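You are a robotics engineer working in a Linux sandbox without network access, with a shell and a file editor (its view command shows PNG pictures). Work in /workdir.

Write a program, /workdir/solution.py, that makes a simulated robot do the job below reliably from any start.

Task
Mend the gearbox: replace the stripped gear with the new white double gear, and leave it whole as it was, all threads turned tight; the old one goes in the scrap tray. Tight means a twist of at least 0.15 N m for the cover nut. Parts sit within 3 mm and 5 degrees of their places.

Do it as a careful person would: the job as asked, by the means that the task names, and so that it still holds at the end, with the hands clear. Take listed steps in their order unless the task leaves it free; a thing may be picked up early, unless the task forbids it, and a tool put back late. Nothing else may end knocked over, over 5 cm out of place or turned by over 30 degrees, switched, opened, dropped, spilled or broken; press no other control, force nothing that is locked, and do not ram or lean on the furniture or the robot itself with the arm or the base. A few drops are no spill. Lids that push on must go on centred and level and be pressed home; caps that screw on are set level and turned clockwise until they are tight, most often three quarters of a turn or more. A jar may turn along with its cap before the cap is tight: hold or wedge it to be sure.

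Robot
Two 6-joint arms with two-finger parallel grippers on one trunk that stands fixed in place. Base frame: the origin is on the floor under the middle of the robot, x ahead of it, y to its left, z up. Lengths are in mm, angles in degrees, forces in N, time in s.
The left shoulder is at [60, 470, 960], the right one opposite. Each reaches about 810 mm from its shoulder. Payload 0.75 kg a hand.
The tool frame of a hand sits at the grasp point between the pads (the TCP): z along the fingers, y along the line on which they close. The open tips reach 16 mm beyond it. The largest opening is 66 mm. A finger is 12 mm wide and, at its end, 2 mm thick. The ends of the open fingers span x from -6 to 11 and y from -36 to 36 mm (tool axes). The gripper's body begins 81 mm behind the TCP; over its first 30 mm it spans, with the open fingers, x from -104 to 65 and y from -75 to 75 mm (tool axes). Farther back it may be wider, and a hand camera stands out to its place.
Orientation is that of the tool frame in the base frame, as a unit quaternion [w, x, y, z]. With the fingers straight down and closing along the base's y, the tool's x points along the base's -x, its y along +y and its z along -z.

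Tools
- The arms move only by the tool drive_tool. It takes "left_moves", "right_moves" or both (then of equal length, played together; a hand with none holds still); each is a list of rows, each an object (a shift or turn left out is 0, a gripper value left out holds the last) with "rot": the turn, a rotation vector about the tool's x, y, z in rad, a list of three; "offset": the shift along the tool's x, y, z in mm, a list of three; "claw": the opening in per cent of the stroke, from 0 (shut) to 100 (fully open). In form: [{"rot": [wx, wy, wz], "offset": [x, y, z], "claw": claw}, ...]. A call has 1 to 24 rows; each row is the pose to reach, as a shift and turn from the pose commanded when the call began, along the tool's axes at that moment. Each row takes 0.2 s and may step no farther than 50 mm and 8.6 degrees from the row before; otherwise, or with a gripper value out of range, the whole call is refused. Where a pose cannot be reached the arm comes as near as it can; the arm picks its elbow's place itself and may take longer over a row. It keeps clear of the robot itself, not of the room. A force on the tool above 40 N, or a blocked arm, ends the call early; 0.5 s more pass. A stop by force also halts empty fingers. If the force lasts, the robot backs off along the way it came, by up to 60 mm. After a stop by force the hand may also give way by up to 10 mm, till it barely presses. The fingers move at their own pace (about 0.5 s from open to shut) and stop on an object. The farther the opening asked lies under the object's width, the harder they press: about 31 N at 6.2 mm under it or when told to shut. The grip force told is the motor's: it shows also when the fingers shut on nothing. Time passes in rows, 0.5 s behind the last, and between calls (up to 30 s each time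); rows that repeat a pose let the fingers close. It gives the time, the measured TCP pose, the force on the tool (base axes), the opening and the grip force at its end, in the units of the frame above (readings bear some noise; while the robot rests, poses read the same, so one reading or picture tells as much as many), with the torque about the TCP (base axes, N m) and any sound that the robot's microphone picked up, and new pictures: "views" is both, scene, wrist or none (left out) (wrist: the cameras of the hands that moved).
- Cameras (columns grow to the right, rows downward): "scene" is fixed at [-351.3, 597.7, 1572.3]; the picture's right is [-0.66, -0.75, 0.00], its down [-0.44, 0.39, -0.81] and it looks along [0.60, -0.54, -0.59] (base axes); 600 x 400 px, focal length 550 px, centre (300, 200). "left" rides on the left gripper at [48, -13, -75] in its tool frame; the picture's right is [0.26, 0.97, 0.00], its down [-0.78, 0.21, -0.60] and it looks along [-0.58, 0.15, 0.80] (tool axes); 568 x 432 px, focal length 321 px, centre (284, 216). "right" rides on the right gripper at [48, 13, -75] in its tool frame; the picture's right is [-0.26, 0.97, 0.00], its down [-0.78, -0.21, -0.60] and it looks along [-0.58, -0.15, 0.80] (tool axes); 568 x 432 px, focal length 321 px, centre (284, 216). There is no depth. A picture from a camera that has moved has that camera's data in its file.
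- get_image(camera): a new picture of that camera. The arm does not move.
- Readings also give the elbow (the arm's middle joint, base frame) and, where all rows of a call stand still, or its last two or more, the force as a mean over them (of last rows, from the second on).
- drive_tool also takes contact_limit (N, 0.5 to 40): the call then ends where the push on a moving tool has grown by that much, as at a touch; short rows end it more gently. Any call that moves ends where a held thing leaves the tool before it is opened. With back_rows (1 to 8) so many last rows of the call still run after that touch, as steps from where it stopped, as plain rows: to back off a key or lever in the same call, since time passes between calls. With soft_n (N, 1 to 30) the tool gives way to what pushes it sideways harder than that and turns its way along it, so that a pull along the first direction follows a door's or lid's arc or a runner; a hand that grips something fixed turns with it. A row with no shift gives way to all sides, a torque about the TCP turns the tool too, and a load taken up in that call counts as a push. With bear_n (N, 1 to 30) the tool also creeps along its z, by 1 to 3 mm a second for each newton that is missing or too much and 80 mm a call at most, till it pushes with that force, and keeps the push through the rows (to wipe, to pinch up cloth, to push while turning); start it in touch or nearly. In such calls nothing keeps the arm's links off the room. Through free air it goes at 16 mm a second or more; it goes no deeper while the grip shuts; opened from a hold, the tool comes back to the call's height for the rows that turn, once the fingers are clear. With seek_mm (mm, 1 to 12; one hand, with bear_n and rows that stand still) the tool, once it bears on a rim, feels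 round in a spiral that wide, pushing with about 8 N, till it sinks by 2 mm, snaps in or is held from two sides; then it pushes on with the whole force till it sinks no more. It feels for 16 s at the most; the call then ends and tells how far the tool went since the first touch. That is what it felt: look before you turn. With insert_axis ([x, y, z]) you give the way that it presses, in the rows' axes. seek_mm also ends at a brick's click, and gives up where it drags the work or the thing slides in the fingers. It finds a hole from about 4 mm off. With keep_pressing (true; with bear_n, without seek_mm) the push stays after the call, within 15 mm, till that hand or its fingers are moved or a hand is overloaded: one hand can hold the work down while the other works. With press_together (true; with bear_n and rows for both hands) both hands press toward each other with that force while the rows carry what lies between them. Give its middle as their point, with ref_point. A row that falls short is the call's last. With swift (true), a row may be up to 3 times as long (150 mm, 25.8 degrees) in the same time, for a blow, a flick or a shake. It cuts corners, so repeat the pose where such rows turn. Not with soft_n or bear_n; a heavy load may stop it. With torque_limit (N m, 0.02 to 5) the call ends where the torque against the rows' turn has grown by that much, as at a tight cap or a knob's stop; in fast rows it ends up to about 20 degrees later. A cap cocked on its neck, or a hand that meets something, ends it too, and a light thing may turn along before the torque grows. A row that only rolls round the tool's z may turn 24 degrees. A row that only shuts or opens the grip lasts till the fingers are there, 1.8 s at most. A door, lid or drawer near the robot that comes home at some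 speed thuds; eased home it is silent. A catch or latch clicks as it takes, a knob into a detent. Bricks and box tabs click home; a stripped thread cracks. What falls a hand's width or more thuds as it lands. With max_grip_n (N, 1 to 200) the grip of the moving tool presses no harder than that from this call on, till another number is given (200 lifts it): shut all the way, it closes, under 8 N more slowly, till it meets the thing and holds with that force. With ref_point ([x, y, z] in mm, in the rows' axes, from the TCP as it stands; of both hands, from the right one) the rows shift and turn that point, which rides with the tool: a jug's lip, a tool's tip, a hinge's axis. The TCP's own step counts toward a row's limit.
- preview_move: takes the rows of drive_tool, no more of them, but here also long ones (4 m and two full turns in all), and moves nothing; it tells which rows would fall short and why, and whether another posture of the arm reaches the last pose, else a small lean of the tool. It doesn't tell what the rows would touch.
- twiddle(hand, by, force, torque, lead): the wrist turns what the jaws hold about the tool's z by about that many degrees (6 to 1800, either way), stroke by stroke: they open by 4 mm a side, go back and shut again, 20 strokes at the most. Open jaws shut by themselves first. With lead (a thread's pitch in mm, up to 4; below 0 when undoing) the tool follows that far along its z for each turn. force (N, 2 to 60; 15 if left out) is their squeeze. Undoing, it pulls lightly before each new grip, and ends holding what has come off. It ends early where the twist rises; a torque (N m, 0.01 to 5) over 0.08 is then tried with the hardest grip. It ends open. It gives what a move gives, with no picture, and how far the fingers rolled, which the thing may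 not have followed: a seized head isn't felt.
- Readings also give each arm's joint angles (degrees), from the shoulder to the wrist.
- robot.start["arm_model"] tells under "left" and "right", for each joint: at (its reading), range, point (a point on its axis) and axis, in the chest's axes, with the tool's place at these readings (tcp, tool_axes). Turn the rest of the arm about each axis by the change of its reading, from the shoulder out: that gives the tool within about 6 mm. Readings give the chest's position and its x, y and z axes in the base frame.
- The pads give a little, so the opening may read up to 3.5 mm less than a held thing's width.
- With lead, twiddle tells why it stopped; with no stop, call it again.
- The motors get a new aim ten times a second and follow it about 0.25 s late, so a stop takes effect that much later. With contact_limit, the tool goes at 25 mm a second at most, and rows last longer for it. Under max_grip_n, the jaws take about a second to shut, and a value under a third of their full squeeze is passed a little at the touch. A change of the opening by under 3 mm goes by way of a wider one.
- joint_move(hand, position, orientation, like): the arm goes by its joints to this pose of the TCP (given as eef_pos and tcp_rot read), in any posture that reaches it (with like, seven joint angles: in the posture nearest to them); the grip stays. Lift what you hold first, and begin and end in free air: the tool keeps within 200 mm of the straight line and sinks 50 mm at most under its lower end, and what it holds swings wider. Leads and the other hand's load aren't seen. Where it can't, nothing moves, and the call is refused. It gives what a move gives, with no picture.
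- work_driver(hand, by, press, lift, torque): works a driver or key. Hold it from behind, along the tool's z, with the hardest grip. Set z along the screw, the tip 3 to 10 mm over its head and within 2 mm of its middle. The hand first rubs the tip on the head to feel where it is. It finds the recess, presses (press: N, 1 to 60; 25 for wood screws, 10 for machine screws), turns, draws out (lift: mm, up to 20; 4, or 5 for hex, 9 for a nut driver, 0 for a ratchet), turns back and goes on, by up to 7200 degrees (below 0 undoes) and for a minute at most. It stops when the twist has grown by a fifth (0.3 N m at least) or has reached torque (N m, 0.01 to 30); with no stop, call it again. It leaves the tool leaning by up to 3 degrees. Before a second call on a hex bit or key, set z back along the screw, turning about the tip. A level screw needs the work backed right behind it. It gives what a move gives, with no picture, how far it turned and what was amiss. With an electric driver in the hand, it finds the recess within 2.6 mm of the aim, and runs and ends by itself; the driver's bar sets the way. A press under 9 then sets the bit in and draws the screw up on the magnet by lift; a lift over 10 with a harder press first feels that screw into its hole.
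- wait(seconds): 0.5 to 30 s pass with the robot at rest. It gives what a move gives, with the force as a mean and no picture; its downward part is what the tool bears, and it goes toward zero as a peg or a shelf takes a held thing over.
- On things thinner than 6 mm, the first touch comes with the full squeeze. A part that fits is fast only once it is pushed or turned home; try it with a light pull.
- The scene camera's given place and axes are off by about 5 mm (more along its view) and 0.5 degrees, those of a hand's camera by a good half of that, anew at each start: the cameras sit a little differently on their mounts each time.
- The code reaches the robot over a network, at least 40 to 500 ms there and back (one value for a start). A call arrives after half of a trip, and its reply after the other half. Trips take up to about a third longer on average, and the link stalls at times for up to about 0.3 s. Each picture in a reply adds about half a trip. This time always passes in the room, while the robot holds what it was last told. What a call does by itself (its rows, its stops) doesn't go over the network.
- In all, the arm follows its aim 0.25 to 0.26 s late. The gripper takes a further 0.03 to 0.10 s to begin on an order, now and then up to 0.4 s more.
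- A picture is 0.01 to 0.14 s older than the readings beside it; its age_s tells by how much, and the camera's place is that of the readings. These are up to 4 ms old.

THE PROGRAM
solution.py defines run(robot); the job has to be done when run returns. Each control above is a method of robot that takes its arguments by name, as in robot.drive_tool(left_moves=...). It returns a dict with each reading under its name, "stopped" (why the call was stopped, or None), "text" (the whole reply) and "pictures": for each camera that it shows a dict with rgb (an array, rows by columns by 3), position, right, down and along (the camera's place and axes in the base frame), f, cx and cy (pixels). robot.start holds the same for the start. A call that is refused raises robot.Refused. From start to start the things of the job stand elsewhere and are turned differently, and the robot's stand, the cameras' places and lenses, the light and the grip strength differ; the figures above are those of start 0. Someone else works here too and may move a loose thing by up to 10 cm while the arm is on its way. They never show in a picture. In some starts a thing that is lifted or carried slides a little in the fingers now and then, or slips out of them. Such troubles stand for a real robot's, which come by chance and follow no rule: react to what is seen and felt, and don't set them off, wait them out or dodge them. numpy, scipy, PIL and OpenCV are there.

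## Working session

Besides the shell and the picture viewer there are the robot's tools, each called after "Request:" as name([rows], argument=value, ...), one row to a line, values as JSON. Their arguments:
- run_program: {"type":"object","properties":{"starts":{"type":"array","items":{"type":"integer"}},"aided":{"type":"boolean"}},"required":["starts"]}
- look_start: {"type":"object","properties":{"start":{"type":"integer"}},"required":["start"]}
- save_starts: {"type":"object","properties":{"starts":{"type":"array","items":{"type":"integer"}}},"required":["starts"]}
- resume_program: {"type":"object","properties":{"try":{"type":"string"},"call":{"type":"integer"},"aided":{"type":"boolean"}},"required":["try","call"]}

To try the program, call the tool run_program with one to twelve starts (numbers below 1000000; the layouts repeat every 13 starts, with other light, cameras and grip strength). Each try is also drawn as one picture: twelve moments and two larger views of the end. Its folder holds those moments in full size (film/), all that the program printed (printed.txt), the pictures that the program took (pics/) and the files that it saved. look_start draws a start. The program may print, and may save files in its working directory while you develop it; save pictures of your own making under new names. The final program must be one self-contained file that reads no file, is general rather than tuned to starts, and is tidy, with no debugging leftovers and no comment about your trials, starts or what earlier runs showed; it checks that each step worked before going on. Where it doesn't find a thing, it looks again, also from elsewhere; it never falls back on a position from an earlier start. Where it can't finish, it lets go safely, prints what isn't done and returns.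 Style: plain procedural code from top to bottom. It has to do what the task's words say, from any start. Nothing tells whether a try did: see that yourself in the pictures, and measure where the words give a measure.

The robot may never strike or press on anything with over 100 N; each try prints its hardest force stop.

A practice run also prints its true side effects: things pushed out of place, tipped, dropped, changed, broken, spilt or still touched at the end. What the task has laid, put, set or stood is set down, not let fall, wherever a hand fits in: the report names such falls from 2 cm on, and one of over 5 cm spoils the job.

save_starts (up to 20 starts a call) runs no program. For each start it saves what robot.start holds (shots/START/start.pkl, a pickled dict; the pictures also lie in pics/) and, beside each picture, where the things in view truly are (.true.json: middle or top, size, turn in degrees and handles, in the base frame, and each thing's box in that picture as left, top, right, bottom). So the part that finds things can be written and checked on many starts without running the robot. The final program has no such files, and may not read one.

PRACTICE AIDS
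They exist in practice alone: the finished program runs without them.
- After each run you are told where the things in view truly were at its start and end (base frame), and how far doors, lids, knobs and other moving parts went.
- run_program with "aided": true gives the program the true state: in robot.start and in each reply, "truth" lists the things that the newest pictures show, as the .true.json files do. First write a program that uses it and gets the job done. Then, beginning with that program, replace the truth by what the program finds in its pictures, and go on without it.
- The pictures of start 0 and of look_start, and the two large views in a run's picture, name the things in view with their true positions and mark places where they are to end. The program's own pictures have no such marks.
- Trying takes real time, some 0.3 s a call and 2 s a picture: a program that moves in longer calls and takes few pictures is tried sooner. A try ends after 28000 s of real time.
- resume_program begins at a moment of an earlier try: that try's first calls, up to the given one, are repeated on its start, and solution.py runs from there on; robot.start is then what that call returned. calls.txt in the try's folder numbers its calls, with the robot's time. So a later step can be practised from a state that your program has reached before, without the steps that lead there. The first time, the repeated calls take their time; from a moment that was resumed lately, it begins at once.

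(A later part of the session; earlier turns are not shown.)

Request:
run_program(starts=[49,51,57,58,59,60,61,62,63,64,65,66], aided=true)

```text
start 49: the program ran to its end; ended at 813 s after 571 calls; force stops 0; side effects: none; picture: runs/020_start49/film.png
truly, at the start (base frame, mm): gearbox frame middle [428.0, -7.0, 769.0], turned -57.0 degrees; pinion middle [404.0, 30.0, 772.0], turned -57.0 degrees; white double gear middle [402.0, -180.0, 737.0], turned 54.0 degrees; blue gear middle [445.0, -34.0, 789.0], turned -57.0 degrees; gearbox cover middle [428.0, -7.0, 806.0], turned -57.0 degrees; cover nut middle [387.0, 57.0, 817.0], turned -57.0 degrees; cover nut middle [469.0, -71.0, 817.0], turned -57.0 degrees; stripped gear middle [426.0, -2.0, 783.0], turned -57.0 degrees; scrap tray top [403.0, 199.0, 724.0], turned -111.0 degrees; scrap tray middle [403.0, 199.0, 734.0], turned -111.0 degrees; test probe middle [554.0, 190.0, 726.0], turned -90.0 degrees; printed wheel middle [572.0, 298.0, 760.0], turned to 0.0 degrees (shut 0.0, open 360.0); motor test rig middle [572.0, 370.0, 751.0], turned -90.0 degrees; USB cable middle [662.0, 221.0, 735.0]; long link middle [597.0, -20.0, 728.0], turned -82.0 degrees; red meter lead middle [640.0, 35.0, 726.0]
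truly, at the end (base frame, mm): gearbox frame middle [409.0, 0.0, 769.0], turned -64.0 degrees; pinion middle [389.0, 39.0, 772.0], turned -33.0 degrees; white double gear middle [406.0, 6.0, 783.0], turned 32.0 degrees; blue gear middle [423.0, -29.0, 789.0], turned -79.0 degrees; gearbox cover middle [409.0, 0.0, 806.0], turned -64.0 degrees; cover nut middle [375.0, 68.0, 817.0], turned -31.0 degrees; cover nut middle [442.0, -68.0, 817.0], turned -119.0 degrees; stripped gear middle [400.0, 206.0, 741.0], turned -43.0 degrees; scrap tray top [403.0, 199.0, 724.0], turned -111.0 degrees; scrap tray middle [403.0, 199.0, 734.0], turned -111.0 degrees; speed knob middle [559.0, 432.0, 752.0], turned to 0.0 degrees (shut 0.0, open 270.0); printed wheel middle [572.0, 298.0, 760.0], turned to 0.0 degrees (shut 0.0, open 360.0); motor test rig middle [572.0, 370.0, 751.0], turned -90.0 degrees; circuit board middle [570.0, -340.0, 726.0], turned -85.0 degrees; test probe middle [554.0, 190.0, 726.0], turned -90.0 degrees
truly, parts that move: printed wheel turns from 0 (shut) to 360 (open) degrees: 0 at the start, 0 to 0 on the way, 0 at the end; speed knob turns from 0 (shut) to 270 (open) degrees: 0 at the start, 0 to 0 on the way, 0 at the end; space bar slides from 0 (shut) to 2 (open) mm: -0 at the start, -0 to -0 on the way, -0 at the end; direction switch turns from -25 (shut) to 25 (open) degrees: -0 at the start, -0 to -0 on the way, -0 at the end
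Once more: the cover slipped out of the hand

start 51: the program ran to its end; ended at 1028 s after 660 calls; force stops 0; side effects: none; picture: runs/020_start51/film.png
truly, at the start (base frame, mm): gearbox frame middle [379.0, 59.0, 769.0], turned -65.0 degrees; pinion middle [361.0, 99.0, 772.0], turned -65.0 degrees; white double gear middle [333.0, -137.0, 737.0], turned -110.0 degrees; blue gear middle [393.0, 30.0, 789.0], turned -65.0 degrees; gearbox cover middle [379.0, 59.0, 806.0], turned -65.0 degrees; cover nut middle [347.0, 128.0, 817.0], turned -65.0 degrees; cover nut middle [411.0, -10.0, 817.0], turned -65.0 degrees; stripped gear middle [378.0, 65.0, 783.0], turned -65.0 degrees; scrap tray top [380.0, 242.0, 724.0], turned -72.0 degrees; scrap tray middle [380.0, 242.0, 734.0], turned -72.0 degrees; insulated screwdriver middle [544.0, -83.0, 726.0], turned 180.0 degrees; short link middle [589.0, -91.0, 728.0], turned -110.0 degrees; circuit board middle [570.0, -240.0, 726.0], turned -85.0 degrees; test probe middle [554.0, 290.0, 726.0], turned -90.0 degrees; printed wheel middle [572.0, 398.0, 760.0], turned to 0.0 degrees (shut 0.0, open 360.0); long link middle [597.0, 80.0, 728.0], turned -82.0 degrees
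truly, at the end (base frame, mm): gearbox frame middle [372.0, 55.0, 769.0], turned -80.0 degrees; pinion middle [364.0, 98.0, 772.0], turned -80.0 degrees; white double gear middle [371.0, 61.0, 783.0], turned -123.0 degrees; blue gear middle [377.0, 24.0, 789.0], turned -32.0 degrees; gearbox cover middle [372.0, 55.0, 806.0], turned -80.0 degrees; cover nut middle [359.0, 130.0, 817.0], turned -56.0 degrees; cover nut middle [385.0, -20.0, 817.0], turned -170.0 degrees; stripped gear middle [382.0, 229.0, 741.0], turned -71.0 degrees; scrap tray top [380.0, 241.0, 724.0], turned -72.0 degrees; scrap tray middle [380.0, 241.0, 734.0], turned -72.0 degrees; printed wheel middle [572.0, 398.0, 760.0], turned to 0.0 degrees (shut 0.0, open 360.0); motor test rig middle [572.0, 470.0, 751.0], turned -90.0 degrees; circuit board middle [570.0, -240.0, 726.0], turned -85.0 degrees
truly, parts that move: printed wheel turns from 0 (shut) to 360 (open) degrees: 0 at the start, 0 to 0 on the way, 0 at the end; speed knob turns from 0 (shut) to 270 (open) degrees: 0 at the start, 0 to 0 on the way, 0 at the end; space bar slides from 0 (shut) to 2 (open) mm: -0 at the start, -0 to -0 on the way, -0 at the end; direction switch turns from -25 (shut) to 25 (open) degrees: -0 at the start, -0 to -0 on the way, -0 at the end; meter dial turns from 0 (shut) to 270 (open) degrees: 0 at the start, 0 to 0 on the way, 0 at the end
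Once more: the left nut did not go on
Once more: the left nut did not go on

start 57: the program ran to its end; ended at 724 s after 453 calls; force stops 0; side effects: none; picture: runs/020_start57/film.png
truly, at the start (base frame, mm): gearbox frame middle [411.0, 13.0, 769.0], turned -109.0 degrees; pinion middle [425.0, 54.0, 772.0], turned -109.0 degrees; white double gear middle [399.0, -136.0, 737.0], turned -167.0 degrees; blue gear middle [400.0, -18.0, 789.0], turned -109.0 degrees; gearbox cover middle [411.0, 13.0, 806.0], turned -109.0 degrees; cover nut middle [435.0, 84.0, 817.0], turned -109.0 degrees; cover nut middle [386.0, -59.0, 817.0], turned -109.0 degrees; stripped gear middle [414.0, 18.0, 783.0], turned -109.0 degrees; scrap tray top [464.0, 198.0, 724.0], turned -92.0 degrees; scrap tray middle [464.0, 198.0, 734.0], turned -92.0 degrees; test probe middle [554.0, 190.0, 726.0], turned -90.0 degrees; printed wheel middle [572.0, 298.0, 760.0], turned to 0.0 degrees (shut 0.0, open 360.0); long link middle [597.0, -20.0, 728.0], turned -82.0 degrees; red meter lead middle [640.0, 35.0, 726.0]; motor test rig middle [572.0, 370.0, 751.0], turned -90.0 degrees; USB cable middle [662.0, 221.0, 735.0]
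truly, at the end (base frame, mm): gearbox frame middle [386.0, 62.0, 769.0], turned -94.0 degrees; pinion middle [388.0, 106.0, 772.0], turned -74.0 degrees; white double gear middle [386.0, 68.0, 783.0], turned -171.0 degrees; blue gear middle [384.0, 30.0, 789.0], turned -155.0 degrees; gearbox cover middle [386.0, 62.0, 806.0], turned -94.0 degrees; cover nut middle [391.0, 137.0, 823.0], turned 152.0 degrees; cover nut middle [381.0, -14.0, 817.0], turned 151.0 degrees; stripped gear middle [469.0, 197.0, 741.0], turned -91.0 degrees; scrap tray top [463.0, 198.0, 724.0], turned -93.0 degrees; scrap tray middle [463.0, 198.0, 734.0], turned -93.0 degrees; printed wheel middle [572.0, 298.0, 760.0], turned to 0.0 degrees (shut 0.0, open 360.0); motor test rig middle [572.0, 370.0, 751.0], turned -90.0 degrees; circuit board middle [570.0, -340.0, 726.0], turned -85.0 degrees; test probe middle [554.0, 190.0, 726.0], turned -90.0 degrees
truly, parts that move: printed wheel turns from 0 (shut) to 360 (open) degrees: 0 at the start, 0 to 0 on the way, 0 at the end; speed knob turns from 0 (shut) to 270 (open) degrees: 0 at the start, 0 to 0 on the way, 0 at the end; space bar slides from 0 (shut) to 2 (open) mm: -0 at the start, -0 to -0 on the way, -0 at the end; direction switch turns from -25 (shut) to 25 (open) degrees: -0 at the start, -0 to -0 on the way, -0 at the end
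Once more: the left arm could not go on: stopped in row 5 (left hand): the arm was blocked; the commanded pose is now the measured one
Once more: the gearbox is not where it was
Once more: the left nut slipped out of the hand
Once more: the left nut is nowhere to be seen
Stopped: the left nut is nowhere to be seen
Not done: refit left nut; slide_back

start 58: the program ran to its end; ended at 568 s after 368 calls; force stops 0; side effects: gb wheel on the floor; picture: runs/020_start58/film.png
truly, at the start (base frame, mm): gearbox frame middle [390.0, 20.0, 769.0], turned -84.0 degrees; pinion middle [385.0, 63.0, 772.0], turned -84.0 degrees; white double gear middle [319.0, -145.0, 737.0], turned 126.0 degrees; blue gear middle [393.0, -12.0, 789.0], turned -84.0 degrees; gearbox cover middle [390.0, 20.0, 806.0], turned -84.0 degrees; cover nut middle [381.0, 95.0, 817.0], turned -84.0 degrees; cover nut middle [398.0, -56.0, 817.0], turned -84.0 degrees; stripped gear middle [390.0, 26.0, 783.0], turned -84.0 degrees; scrap tray top [379.0, 215.0, 724.0], turned -77.0 degrees; scrap tray middle [379.0, 215.0, 734.0], turned -77.0 degrees; insulated screwdriver middle [494.0, -133.0, 726.0], turned 180.0 degrees; test probe middle [504.0, 240.0, 726.0], turned -90.0 degrees; short link middle [539.0, -141.0, 728.0], turned -110.0 degrees; long link middle [547.0, 30.0, 728.0], turned -82.0 degrees
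truly, at the end (base frame, mm): gearbox frame middle [389.0, 19.0, 769.0], turned -83.0 degrees; pinion middle [383.0, 63.0, 772.0], turned -71.0 degrees; white double gear middle [388.0, 25.0, 783.0], turned 108.0 degrees; gearbox cover middle [353.0, 402.0, 724.0], turned -53.0 degrees; cover nut middle [284.0, 169.0, 727.0], turned -99.0 degrees; cover nut middle [396.0, -174.0, 727.0], turned -125.0 degrees; stripped gear middle [379.0, 216.0, 741.0], turned -67.0 degrees; scrap tray top [379.0, 215.0, 724.0], turned -77.0 degrees; scrap tray middle [379.0, 215.0, 734.0], turned -77.0 degrees; printed wheel middle [522.0, 348.0, 760.0], turned to 0.0 degrees (shut 0.0, open 360.0); motor test rig middle [522.0, 420.0, 751.0], turned -90.0 degrees; circuit board middle [520.0, -290.0, 726.0], turned -85.0 degrees; test probe middle [504.0, 240.0, 726.0], turned -90.0 degrees; USB plug middle [598.0, 403.0, 752.0], turned -96.0 degrees
truly, parts that move: printed wheel turns from 0 (shut) to 360 (open) degrees: 0 at the start, 0 to 0 on the way, 0 at the end; speed knob turns from 0 (shut) to 270 (open) degrees: 0 at the start, 0 to 0 on the way, 0 at the end; space bar slides from 0 (shut) to 2 (open) mm: -0 at the start, -0 to -0 on the way, -0 at the end; direction switch turns from -25 (shut) to 25 (open) degrees: -0 at the start, -0 to -0 on the way, -0 at the end
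Once more: the cover slipped out of the hand
Once more: the blue gear slipped out of the hand
Once more: the blue gear slipped out of the hand
Once more: the blue gear is nowhere to be seen
Once more: the blue gear is nowhere to be seen
Once more: the blue gear is nowhere to be seen
Once more: the blue gear is nowhere to be seen
Stopped: the blue gear is nowhere to be seen
Not done: refit blue gear; refit cover; refit right nut; refit left nut; slide_back

start 59: the program ran to its end; ended at 761 s after 487 calls; force stops 1, the hardest at 40 N; side effects: none; picture: runs/020_start59/film.png
truly, at the start (base frame, mm): gearbox frame middle [465.0, -133.0, 769.0], turned -129.0 degrees; pinion middle [492.0, -99.0, 772.0], turned -129.0 degrees; white double gear middle [325.0, -222.0, 737.0], turned -180.0 degrees; blue gear middle [444.0, -158.0, 789.0], turned -129.0 degrees; gearbox cover middle [465.0, -133.0, 806.0], turned -129.0 degrees; cover nut middle [513.0, -74.0, 817.0], turned -129.0 degrees; cover nut middle [416.0, -192.0, 817.0], turned -129.0 degrees; stripped gear middle [469.0, -129.0, 783.0], turned -129.0 degrees; scrap tray top [583.0, 58.0, 724.0], turned -158.0 degrees; insulated screwdriver middle [432.0, -337.0, 726.0], turned 135.0 degrees; short link middle [458.0, -375.0, 728.0], turned -155.0 degrees; scrap tray middle [583.0, 58.0, 734.0], turned -158.0 degrees; circuit board middle [339.0, -467.0, 726.0], turned -130.0 degrees; long link middle [585.0, -260.0, 728.0], turned -127.0 degrees; cross screwdriver middle [389.0, -573.0, 735.0], turned -131.0 degrees; red meter lead middle [654.0, -251.0, 726.0]
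truly, at the end (base frame, mm): gearbox frame middle [458.0, -136.0, 769.0], turned -130.0 degrees; pinion middle [487.0, -102.0, 772.0], turned -166.0 degrees; white double gear middle [462.0, -131.0, 783.0], turned 121.0 degrees; blue gear middle [438.0, -160.0, 789.0], turned 155.0 degrees; gearbox cover middle [459.0, -136.0, 806.0], turned -130.0 degrees; cover nut middle [507.0, -77.0, 817.0], turned 97.0 degrees; cover nut middle [409.0, -194.0, 817.0], turned 131.0 degrees; stripped gear middle [586.0, 65.0, 741.0], turned -103.0 degrees; scrap tray top [582.0, 58.0, 724.0], turned -158.0 degrees; circuit board middle [339.0, -467.0, 726.0], turned -130.0 degrees; cross screwdriver middle [389.0, -573.0, 735.0], turned -131.0 degrees; short link middle [458.0, -375.0, 728.0], turned -155.0 degrees; insulated screwdriver middle [432.0, -337.0, 726.0], turned 135.0 degrees; pen middle [389.0, -643.0, 725.0], turned -123.0 degrees; iron cord middle [264.0, -700.0, 726.0]; solder dispenser middle [467.0, -629.0, 729.0], turned 145.0 degrees
truly, parts that move: enter key slides from 0 (shut) to 2 (open) mm: -0 at the start, -0 to -0 on the way, -0 at the end; printed wheel turns from 0 (shut) to 360 (open) degrees: 0 at the start, 0 to 0 on the way, 0 at the end; speed knob turns from 0 (shut) to 270 (open) degrees: 0 at the start, 0 to 0 on the way, 0 at the end

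start 60: the program ran to its end; ended at 694 s after 440 calls; force stops 3, the hardest at 40 N; side effects: gb nut0 is still touched; picture: runs/020_start60/film.png
truly, at the start (base frame, mm): gearbox frame middle [428.0, -34.0, 769.0], turned -72.0 degrees; pinion middle [415.0, 8.0, 772.0], turned -72.0 degrees; white double gear middle [348.0, -195.0, 737.0], turned -46.0 degrees; blue gear middle [438.0, -65.0, 789.0], turned -72.0 degrees; gearbox cover middle [428.0, -34.0, 806.0], turned -72.0 degrees; cover nut middle [405.0, 38.0, 817.0], turned -72.0 degrees; cover nut middle [452.0, -107.0, 817.0], turned -72.0 degrees; stripped gear middle [428.0, -28.0, 783.0], turned -72.0 degrees; scrap tray top [403.0, 216.0, 724.0], turned -94.0 degrees; scrap tray middle [403.0, 216.0, 734.0], turned -94.0 degrees; test probe middle [554.0, 190.0, 726.0], turned -90.0 degrees; printed wheel middle [572.0, 298.0, 760.0], turned to 0.0 degrees (shut 0.0, open 360.0); long link middle [597.0, -20.0, 728.0], turned -82.0 degrees; USB cable middle [662.0, 221.0, 735.0]; motor test rig middle [572.0, 370.0, 751.0], turned -90.0 degrees; red meter lead middle [640.0, 35.0, 726.0]
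truly, at the end (base frame, mm): gearbox frame middle [504.0, 109.0, 807.0], turned -48.0 degrees; pinion middle [480.0, 136.0, 833.0], turned -84.0 degrees; white double gear middle [506.0, 107.0, 822.0], turned -16.0 degrees; blue gear middle [530.0, 81.0, 807.0], turned -77.0 degrees; gearbox cover middle [518.0, 95.0, 838.0], turned -48.0 degrees; cover nut middle [481.0, 135.0, 893.0], turned -111.0 degrees; cover nut middle [564.0, 43.0, 806.0], turned -119.0 degrees; stripped gear middle [409.0, 216.0, 741.0], turned -55.0 degrees; scrap tray top [403.0, 216.0, 724.0], turned -94.0 degrees; test probe middle [555.0, 189.0, 726.0], turned -89.0 degrees; scrap tray middle [403.0, 216.0, 734.0], turned -94.0 degrees; long link middle [597.0, -20.0, 728.0], turned -82.0 degrees; red meter lead middle [640.0, 35.0, 726.0]; USB cable middle [662.0, 221.0, 735.0]; multimeter middle [758.0, 205.0, 741.0], turned -86.0 degrees; insulated screwdriver middle [544.0, -183.0, 726.0], turned 180.0 degrees
truly, parts that move: printed wheel turns from 0 (shut) to 360 (open) degrees: 0 at the start, 0 to 0 on the way, 0 at the end; speed knob turns from 0 (shut) to 270 (open) degrees: 0 at the start, 0 to 0 on the way, 0 at the end; space bar slides from 0 (shut) to 2 (open) mm: -0 at the start, -0 to -0 on the way, -0 at the end; direction switch turns from -25 (shut) to 25 (open) degrees: -0 at the start, -0 to -0 on the way, -0 at the end; meter dial turns from 0 (shut) to 270 (open) degrees: 0 at the start, 0 to 0 on the way, 0 at the end
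Once more: the left arm could not go on: stopped in row 6 (left hand): the arm was blocked; the commanded pose is now the measured one
Once more: the left arm could not go on: stopped in row 7 (left hand): the arm was blocked; the commanded pose is now the measured one
Once more: the left arm could not go on: stopped in row 8 (left hand): the arm was blocked; the commanded pose is now the measured one
Once more: the left arm could not go on: stopped in row 4 (left hand): the force on the tool passed its limit at 40 N (the readings are from after the stop); the commanded pose is now the measured one
Stopped: the left arm could not go on: stopped in row 5 (left hand): the force on the tool passed its limit at 40 N (the readings are from after the stop); the commanded pose is now the measured one
Not done: refit left nut; slide_back
Once more: the left arm could not go on: stopped in row 5 (left hand): the force on the tool passed its limit at 40 N (the readings are from after the stop); the commanded pose is now the measured one
Once more: the left arm could not go on: stopped in row 5 (left hand): the arm was blocked; the commanded pose is now the measured one
Once more: the left arm could not go on: stopped in row 5 (left hand): the arm was blocked; the commanded pose is now the measured one
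Once more: the left arm could not go on: stopped in row 5 (left hand): the arm was blocked; the commanded pose is now the measured one
The left hand is not clear: the left arm could not go on: stopped in row 5 (left hand): the arm was blocked; the commanded pose is now the measured one

start 61: the program ran to its end; ended at 617 s after 425 calls; force stops 1, the hardest at 49 N; side effects: none; picture: runs/020_start61/film.png
truly, at the start (base frame, mm): gearbox frame middle [391.0, 83.0, 769.0], turned -85.0 degrees; pinion middle [387.0, 127.0, 772.0], turned -85.0 degrees; white double gear middle [502.0, -66.0, 737.0], turned 22.0 degrees; blue gear middle [393.0, 51.0, 789.0], turned -85.0 degrees; gearbox cover middle [391.0, 83.0, 806.0], turned -85.0 degrees; cover nut middle [385.0, 159.0, 817.0], turned -85.0 degrees; cover nut middle [397.0, 7.0, 817.0], turned -85.0 degrees; stripped gear middle [391.0, 89.0, 783.0], turned -85.0 degrees; scrap tray top [518.0, 169.0, 724.0], turned 176.0 degrees; scrap tray middle [518.0, 169.0, 734.0], turned 176.0 degrees; insulated screwdriver middle [594.0, -133.0, 726.0], turned 180.0 degrees; test probe middle [604.0, 240.0, 726.0], turned -90.0 degrees; printed wheel middle [622.0, 348.0, 760.0], turned to 0.0 degrees (shut 0.0, open 360.0); short link middle [639.0, -141.0, 728.0], turned -110.0 degrees; long link middle [647.0, 30.0, 728.0], turned -82.0 degrees; circuit board middle [620.0, -290.0, 726.0], turned -85.0 degrees
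truly, at the end (base frame, mm): gearbox frame middle [356.0, 28.0, 808.0], turned 86.0 degrees; white double gear middle [355.0, 13.0, 803.0], turned 180.0 degrees; blue gear middle [355.0, 11.0, 842.0], turned 172.0 degrees; gearbox cover middle [353.0, -9.0, 811.0], turned 86.0 degrees; cover nut middle [447.0, 263.0, 727.0], turned -99.0 degrees; cover nut middle [353.0, -19.0, 888.0], turned -10.0 degrees; stripped gear middle [520.0, 164.0, 741.0], turned -76.0 degrees; scrap tray top [518.0, 169.0, 724.0], turned 176.0 degrees; scrap tray middle [518.0, 169.0, 734.0], turned 176.0 degrees
truly, parts that move: printed wheel turns from 0 (shut) to 360 (open) degrees: 0 at the start, 0 to 0 on the way, 0 at the end; speed knob turns from 0 (shut) to 270 (open) degrees: 0 at the start, 0 to 0 on the way, 0 at the end; direction switch turns from -25 (shut) to 25 (open) degrees: -0 at the start, -0 to -0 on the way, -0 at the end
Once more: the left arm could not go on: stopped in row 22 (left hand): the force on the tool passed its limit at 49 N (the readings are from after the stop); the commanded pose is now the measured one
Once more: the right nut slipped out of the hand
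Once more: the right nut is nowhere to be seen
Once more: the right nut is nowhere to be seen
Stopped: the right nut is nowhere to be seen
Not done: refit right nut; refit left nut; slide_back

start 62: the program ran to its end; ended at 766 s after 520 calls; force stops 0; side effects: none; picture: runs/020_start62/film.png
truly, at the start (base frame, mm): gearbox frame middle [428.0, -7.0, 769.0], turned -57.0 degrees; pinion middle [404.0, 30.0, 772.0], turned -57.0 degrees; white double gear middle [402.0, -180.0, 737.0], turned 54.0 degrees; blue gear middle [445.0, -34.0, 789.0], turned -57.0 degrees; gearbox cover middle [428.0, -7.0, 806.0], turned -57.0 degrees; cover nut middle [387.0, 57.0, 817.0], turned -57.0 degrees; cover nut middle [469.0, -71.0, 817.0], turned -57.0 degrees; stripped gear middle [426.0, -2.0, 783.0], turned -57.0 degrees; scrap tray top [403.0, 199.0, 724.0], turned -111.0 degrees; insulated screwdriver middle [544.0, -183.0, 726.0], turned 180.0 degrees; short link middle [589.0, -191.0, 728.0], turned -110.0 degrees; circuit board middle [570.0, -340.0, 726.0], turned -85.0 degrees; scrap tray middle [403.0, 199.0, 734.0], turned -111.0 degrees; long link middle [597.0, -20.0, 728.0], turned -82.0 degrees; cross screwdriver middle [680.0, -380.0, 735.0], turned -86.0 degrees
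truly, at the end (base frame, mm): gearbox frame middle [423.0, -10.0, 769.0], turned -63.0 degrees; pinion middle [403.0, 29.0, 772.0], turned -17.0 degrees; white double gear middle [420.0, -5.0, 783.0], turned 26.0 degrees; blue gear middle [438.0, -39.0, 789.0], turned -75.0 degrees; gearbox cover middle [423.0, -10.0, 806.0], turned -63.0 degrees; cover nut middle [388.0, 57.0, 817.0], turned -3.0 degrees; cover nut middle [458.0, -78.0, 817.0], turned -132.0 degrees; stripped gear middle [401.0, 207.0, 741.0], turned -45.0 degrees; scrap tray top [405.0, 201.0, 724.0], turned -113.0 degrees; scrap tray middle [405.0, 201.0, 734.0], turned -113.0 degrees; circuit board middle [570.0, -340.0, 726.0], turned -85.0 degrees; test probe middle [554.0, 190.0, 726.0], turned -90.0 degrees
truly, parts that move: printed wheel turns from 0 (shut) to 360 (open) degrees: 0 at the start, 0 to 0 on the way, 0 at the end; speed knob turns from 0 (shut) to 270 (open) degrees: 0 at the start, 0 to 0 on the way, 0 at the end; space bar slides from 0 (shut) to 2 (open) mm: -0 at the start, -0 to -0 on the way, -0 at the end; direction switch turns from -25 (shut) to 25 (open) degrees: -0 at the start, -0 to -0 on the way, -0 at the end
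Once more: the left nut did not go on

start 63: the program ran to its end; ended at 714 s after 487 calls; force stops 0; side effects: none; picture: runs/020_start63/film.png
truly, at the start (base frame, mm): gearbox frame middle [439.0, -57.0, 769.0], turned -120.0 degrees; pinion middle [462.0, -19.0, 772.0], turned -120.0 degrees; white double gear middle [574.0, -123.0, 737.0], turned 71.0 degrees; blue gear middle [423.0, -84.0, 789.0], turned -120.0 degrees; gearbox cover middle [439.0, -57.0, 806.0], turned -120.0 degrees; cover nut middle [478.0, 9.0, 817.0], turned -120.0 degrees; cover nut middle [401.0, -122.0, 817.0], turned -120.0 degrees; stripped gear middle [443.0, -52.0, 783.0], turned -120.0 degrees; scrap tray top [591.0, 72.0, 724.0], turned -144.0 degrees; insulated screwdriver middle [468.0, -301.0, 726.0], turned 135.0 degrees; short link middle [493.0, -339.0, 728.0], turned -155.0 degrees; circuit board middle [375.0, -431.0, 726.0], turned -130.0 degrees; long link middle [620.0, -224.0, 728.0], turned -127.0 degrees; scrap tray middle [591.0, 72.0, 734.0], turned -144.0 degrees; cross screwdriver middle [424.0, -537.0, 735.0], turned -131.0 degrees; red meter lead middle [689.0, -215.0, 726.0]
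truly, at the end (base frame, mm): gearbox frame middle [434.0, -56.0, 769.0], turned -121.0 degrees; pinion middle [457.0, -18.0, 772.0], turned -95.0 degrees; white double gear middle [437.0, -50.0, 783.0], turned 5.0 degrees; blue gear middle [418.0, -83.0, 789.0], turned -179.0 degrees; gearbox cover middle [434.0, -55.0, 806.0], turned -121.0 degrees; cover nut middle [473.0, 9.0, 817.0], turned 131.0 degrees; cover nut middle [395.0, -121.0, 817.0], turned 123.0 degrees; stripped gear middle [592.0, 72.0, 741.0], turned -98.0 degrees; scrap tray top [591.0, 72.0, 724.0], turned -144.0 degrees; circuit board middle [375.0, -431.0, 726.0], turned -130.0 degrees; cross screwdriver middle [424.0, -537.0, 735.0], turned -131.0 degrees; short link middle [493.0, -339.0, 728.0], turned -155.0 degrees; insulated screwdriver middle [468.0, -301.0, 726.0], turned 135.0 degrees; pen middle [424.0, -608.0, 725.0], turned -123.0 degrees; iron cord middle [299.0, -665.0, 726.0]; solder dispenser middle [502.0, -594.0, 729.0], turned 145.0 degrees
truly, parts that move: printed wheel turns from 0 (shut) to 360 (open) degrees: 0 at the start, 0 to 0 on the way, 0 at the end; enter key slides from 0 (shut) to 2 (open) mm: -0 at the start, -0 to -0 on the way, -0 at the end; speed knob turns from 0 (shut) to 270 (open) degrees: 0 at the start, 0 to 0 on the way, 0 at the end

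start 64: the program ran to its end; ended at 1035 s after 582 calls; force stops 3, the hardest at 60 N; side effects: none; picture: runs/020_start64/film.png
truly, at the start (base frame, mm): gearbox frame middle [379.0, 59.0, 769.0], turned -65.0 degrees; pinion middle [361.0, 99.0, 772.0], turned -65.0 degrees; white double gear middle [333.0, -137.0, 737.0], turned -110.0 degrees; blue gear middle [393.0, 30.0, 789.0], turned -65.0 degrees; gearbox cover middle [379.0, 59.0, 806.0], turned -65.0 degrees; cover nut middle [347.0, 128.0, 817.0], turned -65.0 degrees; cover nut middle [411.0, -10.0, 817.0], turned -65.0 degrees; stripped gear middle [378.0, 65.0, 783.0], turned -65.0 degrees; scrap tray top [380.0, 242.0, 724.0], turned -72.0 degrees; scrap tray middle [380.0, 242.0, 734.0], turned -72.0 degrees; insulated screwdriver middle [544.0, -83.0, 726.0], turned 180.0 degrees; short link middle [589.0, -91.0, 728.0], turned -110.0 degrees; test probe middle [554.0, 290.0, 726.0], turned -90.0 degrees; circuit board middle [570.0, -240.0, 726.0], turned -85.0 degrees; printed wheel middle [572.0, 398.0, 760.0], turned to 0.0 degrees (shut 0.0, open 360.0); long link middle [597.0, 80.0, 728.0], turned -82.0 degrees
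truly, at the end (base frame, mm): gearbox frame middle [404.0, 290.0, 788.0], turned -38.0 degrees; pinion middle [370.0, 316.0, 798.0], turned -21.0 degrees; white double gear middle [399.0, 289.0, 803.0], turned -75.0 degrees; blue gear middle [429.0, 265.0, 802.0], turned 19.0 degrees; gearbox cover middle [404.0, 280.0, 824.0], turned -38.0 degrees; cover nut middle [344.0, 321.0, 852.0], turned -92.0 degrees; cover nut middle [462.0, 230.0, 821.0], turned -135.0 degrees; stripped gear middle [340.0, 369.0, 741.0], turned -94.0 degrees; scrap tray top [349.0, 370.0, 724.0], turned -94.0 degrees; scrap tray middle [349.0, 370.0, 734.0], turned -94.0 degrees; test probe middle [554.0, 290.0, 726.0], turned -90.0 degrees; printed wheel middle [572.0, 398.0, 760.0], turned to 0.0 degrees (shut 0.0, open 360.0); long link middle [597.0, 80.0, 728.0], turned -82.0 degrees; red meter lead middle [640.0, 135.0, 726.0]; USB cable middle [662.0, 321.0, 735.0]; motor test rig middle [572.0, 470.0, 751.0], turned -90.0 degrees
truly, parts that move: printed wheel turns from 0 (shut) to 360 (open) degrees: 0 at the start, 0 to 0 on the way, 0 at the end; speed knob turns from 0 (shut) to 270 (open) degrees: 0 at the start, 0 to 0 on the way, 0 at the end; space bar slides from 0 (shut) to 2 (open) mm: -0 at the start, -0 to -0 on the way, -0 at the end; direction switch turns from -25 (shut) to 25 (open) degrees: -0 at the start, -0 to -0 on the way, -0 at the end; meter dial turns from 0 (shut) to 270 (open) degrees: 0 at the start, 0 to 0 on the way, 0 at the end
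Once more: the left arm could not go on: stopped in row 21 (left hand): the force on the tool passed its limit at 60 N (the readings are from after the stop); the commanded pose is now the measured one
Once more: the left arm could not go on: stopped in row 6 (left hand): the arm was blocked (hand on something outside); the commanded pose is now the measured one
Once more: the left arm could not go on: stopped in row 5 (left hand): the arm was blocked (hand on something outside); the commanded pose is now the measured one
Once more: the left arm could not go on: stopped in row 6 (left hand): the arm was blocked; the commanded pose is now the measured one
Stopped: the left arm could not go on: stopped in row 6 (left hand): the arm was blocked; the commanded pose is now the measured one
Not done: refit left nut; slide_back
Once more: the left arm could not go on: stopped in row 9 (left hand): the force on the tool passed its limit at 40 N (the readings are from after the stop); the commanded pose is now the measured one
Once more: the left nut slipped out of the hand
Once more: the left nut is nowhere to be seen
Once more: the left nut is nowhere to be seen
The left hand is not clear: the left nut is nowhere to be seen
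Once more: the left nut is nowhere to be seen
Once more: the left nut is nowhere to be seen
Once more: the left nut is nowhere to be seen
Once more: the left nut is nowhere to be seen
The right hand is not clear: the left nut is nowhere to be seen

start 65: the program ran to its end; ended at 701 s after 518 calls; force stops 0; side effects: none; picture: runs/020_start65/film.png
truly, at the start (base frame, mm): gearbox frame middle [447.0, 52.0, 769.0], turned -106.0 degrees; pinion middle [459.0, 95.0, 772.0], turned -106.0 degrees; white double gear middle [389.0, -131.0, 737.0], turned 9.0 degrees; blue gear middle [439.0, 22.0, 789.0], turned -106.0 degrees; gearbox cover middle [447.0, 52.0, 806.0], turned -106.0 degrees; cover nut middle [468.0, 125.0, 817.0], turned -106.0 degrees; cover nut middle [427.0, -21.0, 817.0], turned -106.0 degrees; stripped gear middle [450.0, 58.0, 783.0], turned -106.0 degrees; scrap tray top [472.0, 219.0, 724.0], turned -92.0 degrees; scrap tray middle [472.0, 219.0, 734.0], turned -92.0 degrees; test probe middle [604.0, 240.0, 726.0], turned -90.0 degrees; printed wheel middle [622.0, 348.0, 760.0], turned to 0.0 degrees (shut 0.0, open 360.0)
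truly, at the end (base frame, mm): gearbox frame middle [439.0, 52.0, 769.0], turned -107.0 degrees; pinion middle [453.0, 94.0, 772.0], turned -47.0 degrees; white double gear middle [441.0, 57.0, 783.0], turned -39.0 degrees; blue gear middle [430.0, 21.0, 789.0], turned -98.0 degrees; gearbox cover middle [440.0, 52.0, 806.0], turned -107.0 degrees; cover nut middle [462.0, 124.0, 817.0], turned -121.0 degrees; cover nut middle [417.0, -21.0, 817.0], turned 159.0 degrees; stripped gear middle [467.0, 222.0, 741.0], turned -89.0 degrees; scrap tray top [472.0, 219.0, 724.0], turned -92.0 degrees; scrap tray middle [472.0, 219.0, 734.0], turned -92.0 degrees
truly, parts that move: printed wheel turns from 0 (shut) to 360 (open) degrees: 0 at the start, 0 to 0 on the way, 0 at the end; speed knob turns from 0 (shut) to 270 (open) degrees: 0 at the start, 0 to 0 on the way, 0 at the end; space bar slides from 0 (shut) to 2 (open) mm: -0 at the start, -0 to -0 on the way, -0 at the end; direction switch turns from -25 (shut) to 25 (open) degrees: -0 at the start, -0 to -0 on the way, -0 at the end

start 66: the program ran to its end; ended at 863 s after 521 calls; force stops 0; side effects: none; picture: runs/020_start66/film.png
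truly, at the start (base frame, mm): gearbox frame middle [338.0, 27.0, 769.0], turned -68.0 degrees; pinion middle [321.0, 68.0, 772.0], turned -68.0 degrees; white double gear middle [353.0, -154.0, 737.0], turned -25.0 degrees; blue gear middle [350.0, -3.0, 789.0], turned -68.0 degrees; gearbox cover middle [338.0, 27.0, 806.0], turned -68.0 degrees; cover nut middle [309.0, 97.0, 817.0], turned -68.0 degrees; cover nut middle [366.0, -44.0, 817.0], turned -68.0 degrees; stripped gear middle [336.0, 33.0, 783.0], turned -68.0 degrees; scrap tray top [402.0, 241.0, 724.0], turned -83.0 degrees; insulated screwdriver middle [494.0, -133.0, 726.0], turned 180.0 degrees; scrap tray middle [402.0, 241.0, 734.0], turned -83.0 degrees; short link middle [539.0, -141.0, 728.0], turned -110.0 degrees; test probe middle [504.0, 240.0, 726.0], turned -90.0 degrees; circuit board middle [520.0, -290.0, 726.0], turned -85.0 degrees; printed wheel middle [522.0, 348.0, 760.0], turned to 0.0 degrees (shut 0.0, open 360.0); long link middle [547.0, 30.0, 728.0], turned -82.0 degrees
truly, at the end (base frame, mm): gearbox frame middle [286.0, 58.0, 769.0], turned -27.0 degrees; pinion middle [247.0, 79.0, 772.0], turned -48.0 degrees; white double gear middle [280.0, 61.0, 783.0], turned 10.0 degrees; blue gear middle [314.0, 44.0, 789.0], turned -59.0 degrees; gearbox cover middle [286.0, 59.0, 806.0], turned -27.0 degrees; cover nut middle [218.0, 93.0, 823.0], turned -53.0 degrees; cover nut middle [353.0, 24.0, 817.0], turned -98.0 degrees; stripped gear middle [397.0, 247.0, 741.0], turned -42.0 degrees; scrap tray top [402.0, 241.0, 724.0], turned -83.0 degrees; scrap tray middle [402.0, 241.0, 734.0], turned -83.0 degrees; printed wheel middle [522.0, 348.0, 760.0], turned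 to 0.0 degrees (shut 0.0, open 360.0); motor test rig middle [522.0, 420.0, 751.0], turned -90.0 degrees; circuit board middle [520.0, -290.0, 726.0], turned -85.0 degrees; test probe middle [504.0, 240.0, 726.0], turned -90.0 degrees
truly, parts that move: printed wheel turns from 0 (shut) to 360 (open) degrees: 0 at the start, 0 to 0 on the way, 0 at the end; speed knob turns from 0 (shut) to 270 (open) degrees: 0 at the start, 0 to 0 on the way, 0 at the end; direction switch turns from -25 (shut) to 25 (open) degrees: -0 at the start, -0 to -0 on the way, -0 at the end
Once more: the white gear is not where it was
Once more: the right nut did not go on
Once more: the left arm could not go on: stopped in row 5 (left hand): the arm was blocked; the commanded pose is now the measured one
Once more: the left nut slipped out of the hand
Once more: the left nut is nowhere to be seen
Once more: the left nut is nowhere to be seen
Stopped: the left nut is nowhere to be seen
Not done: refit left nut; slide_back
```

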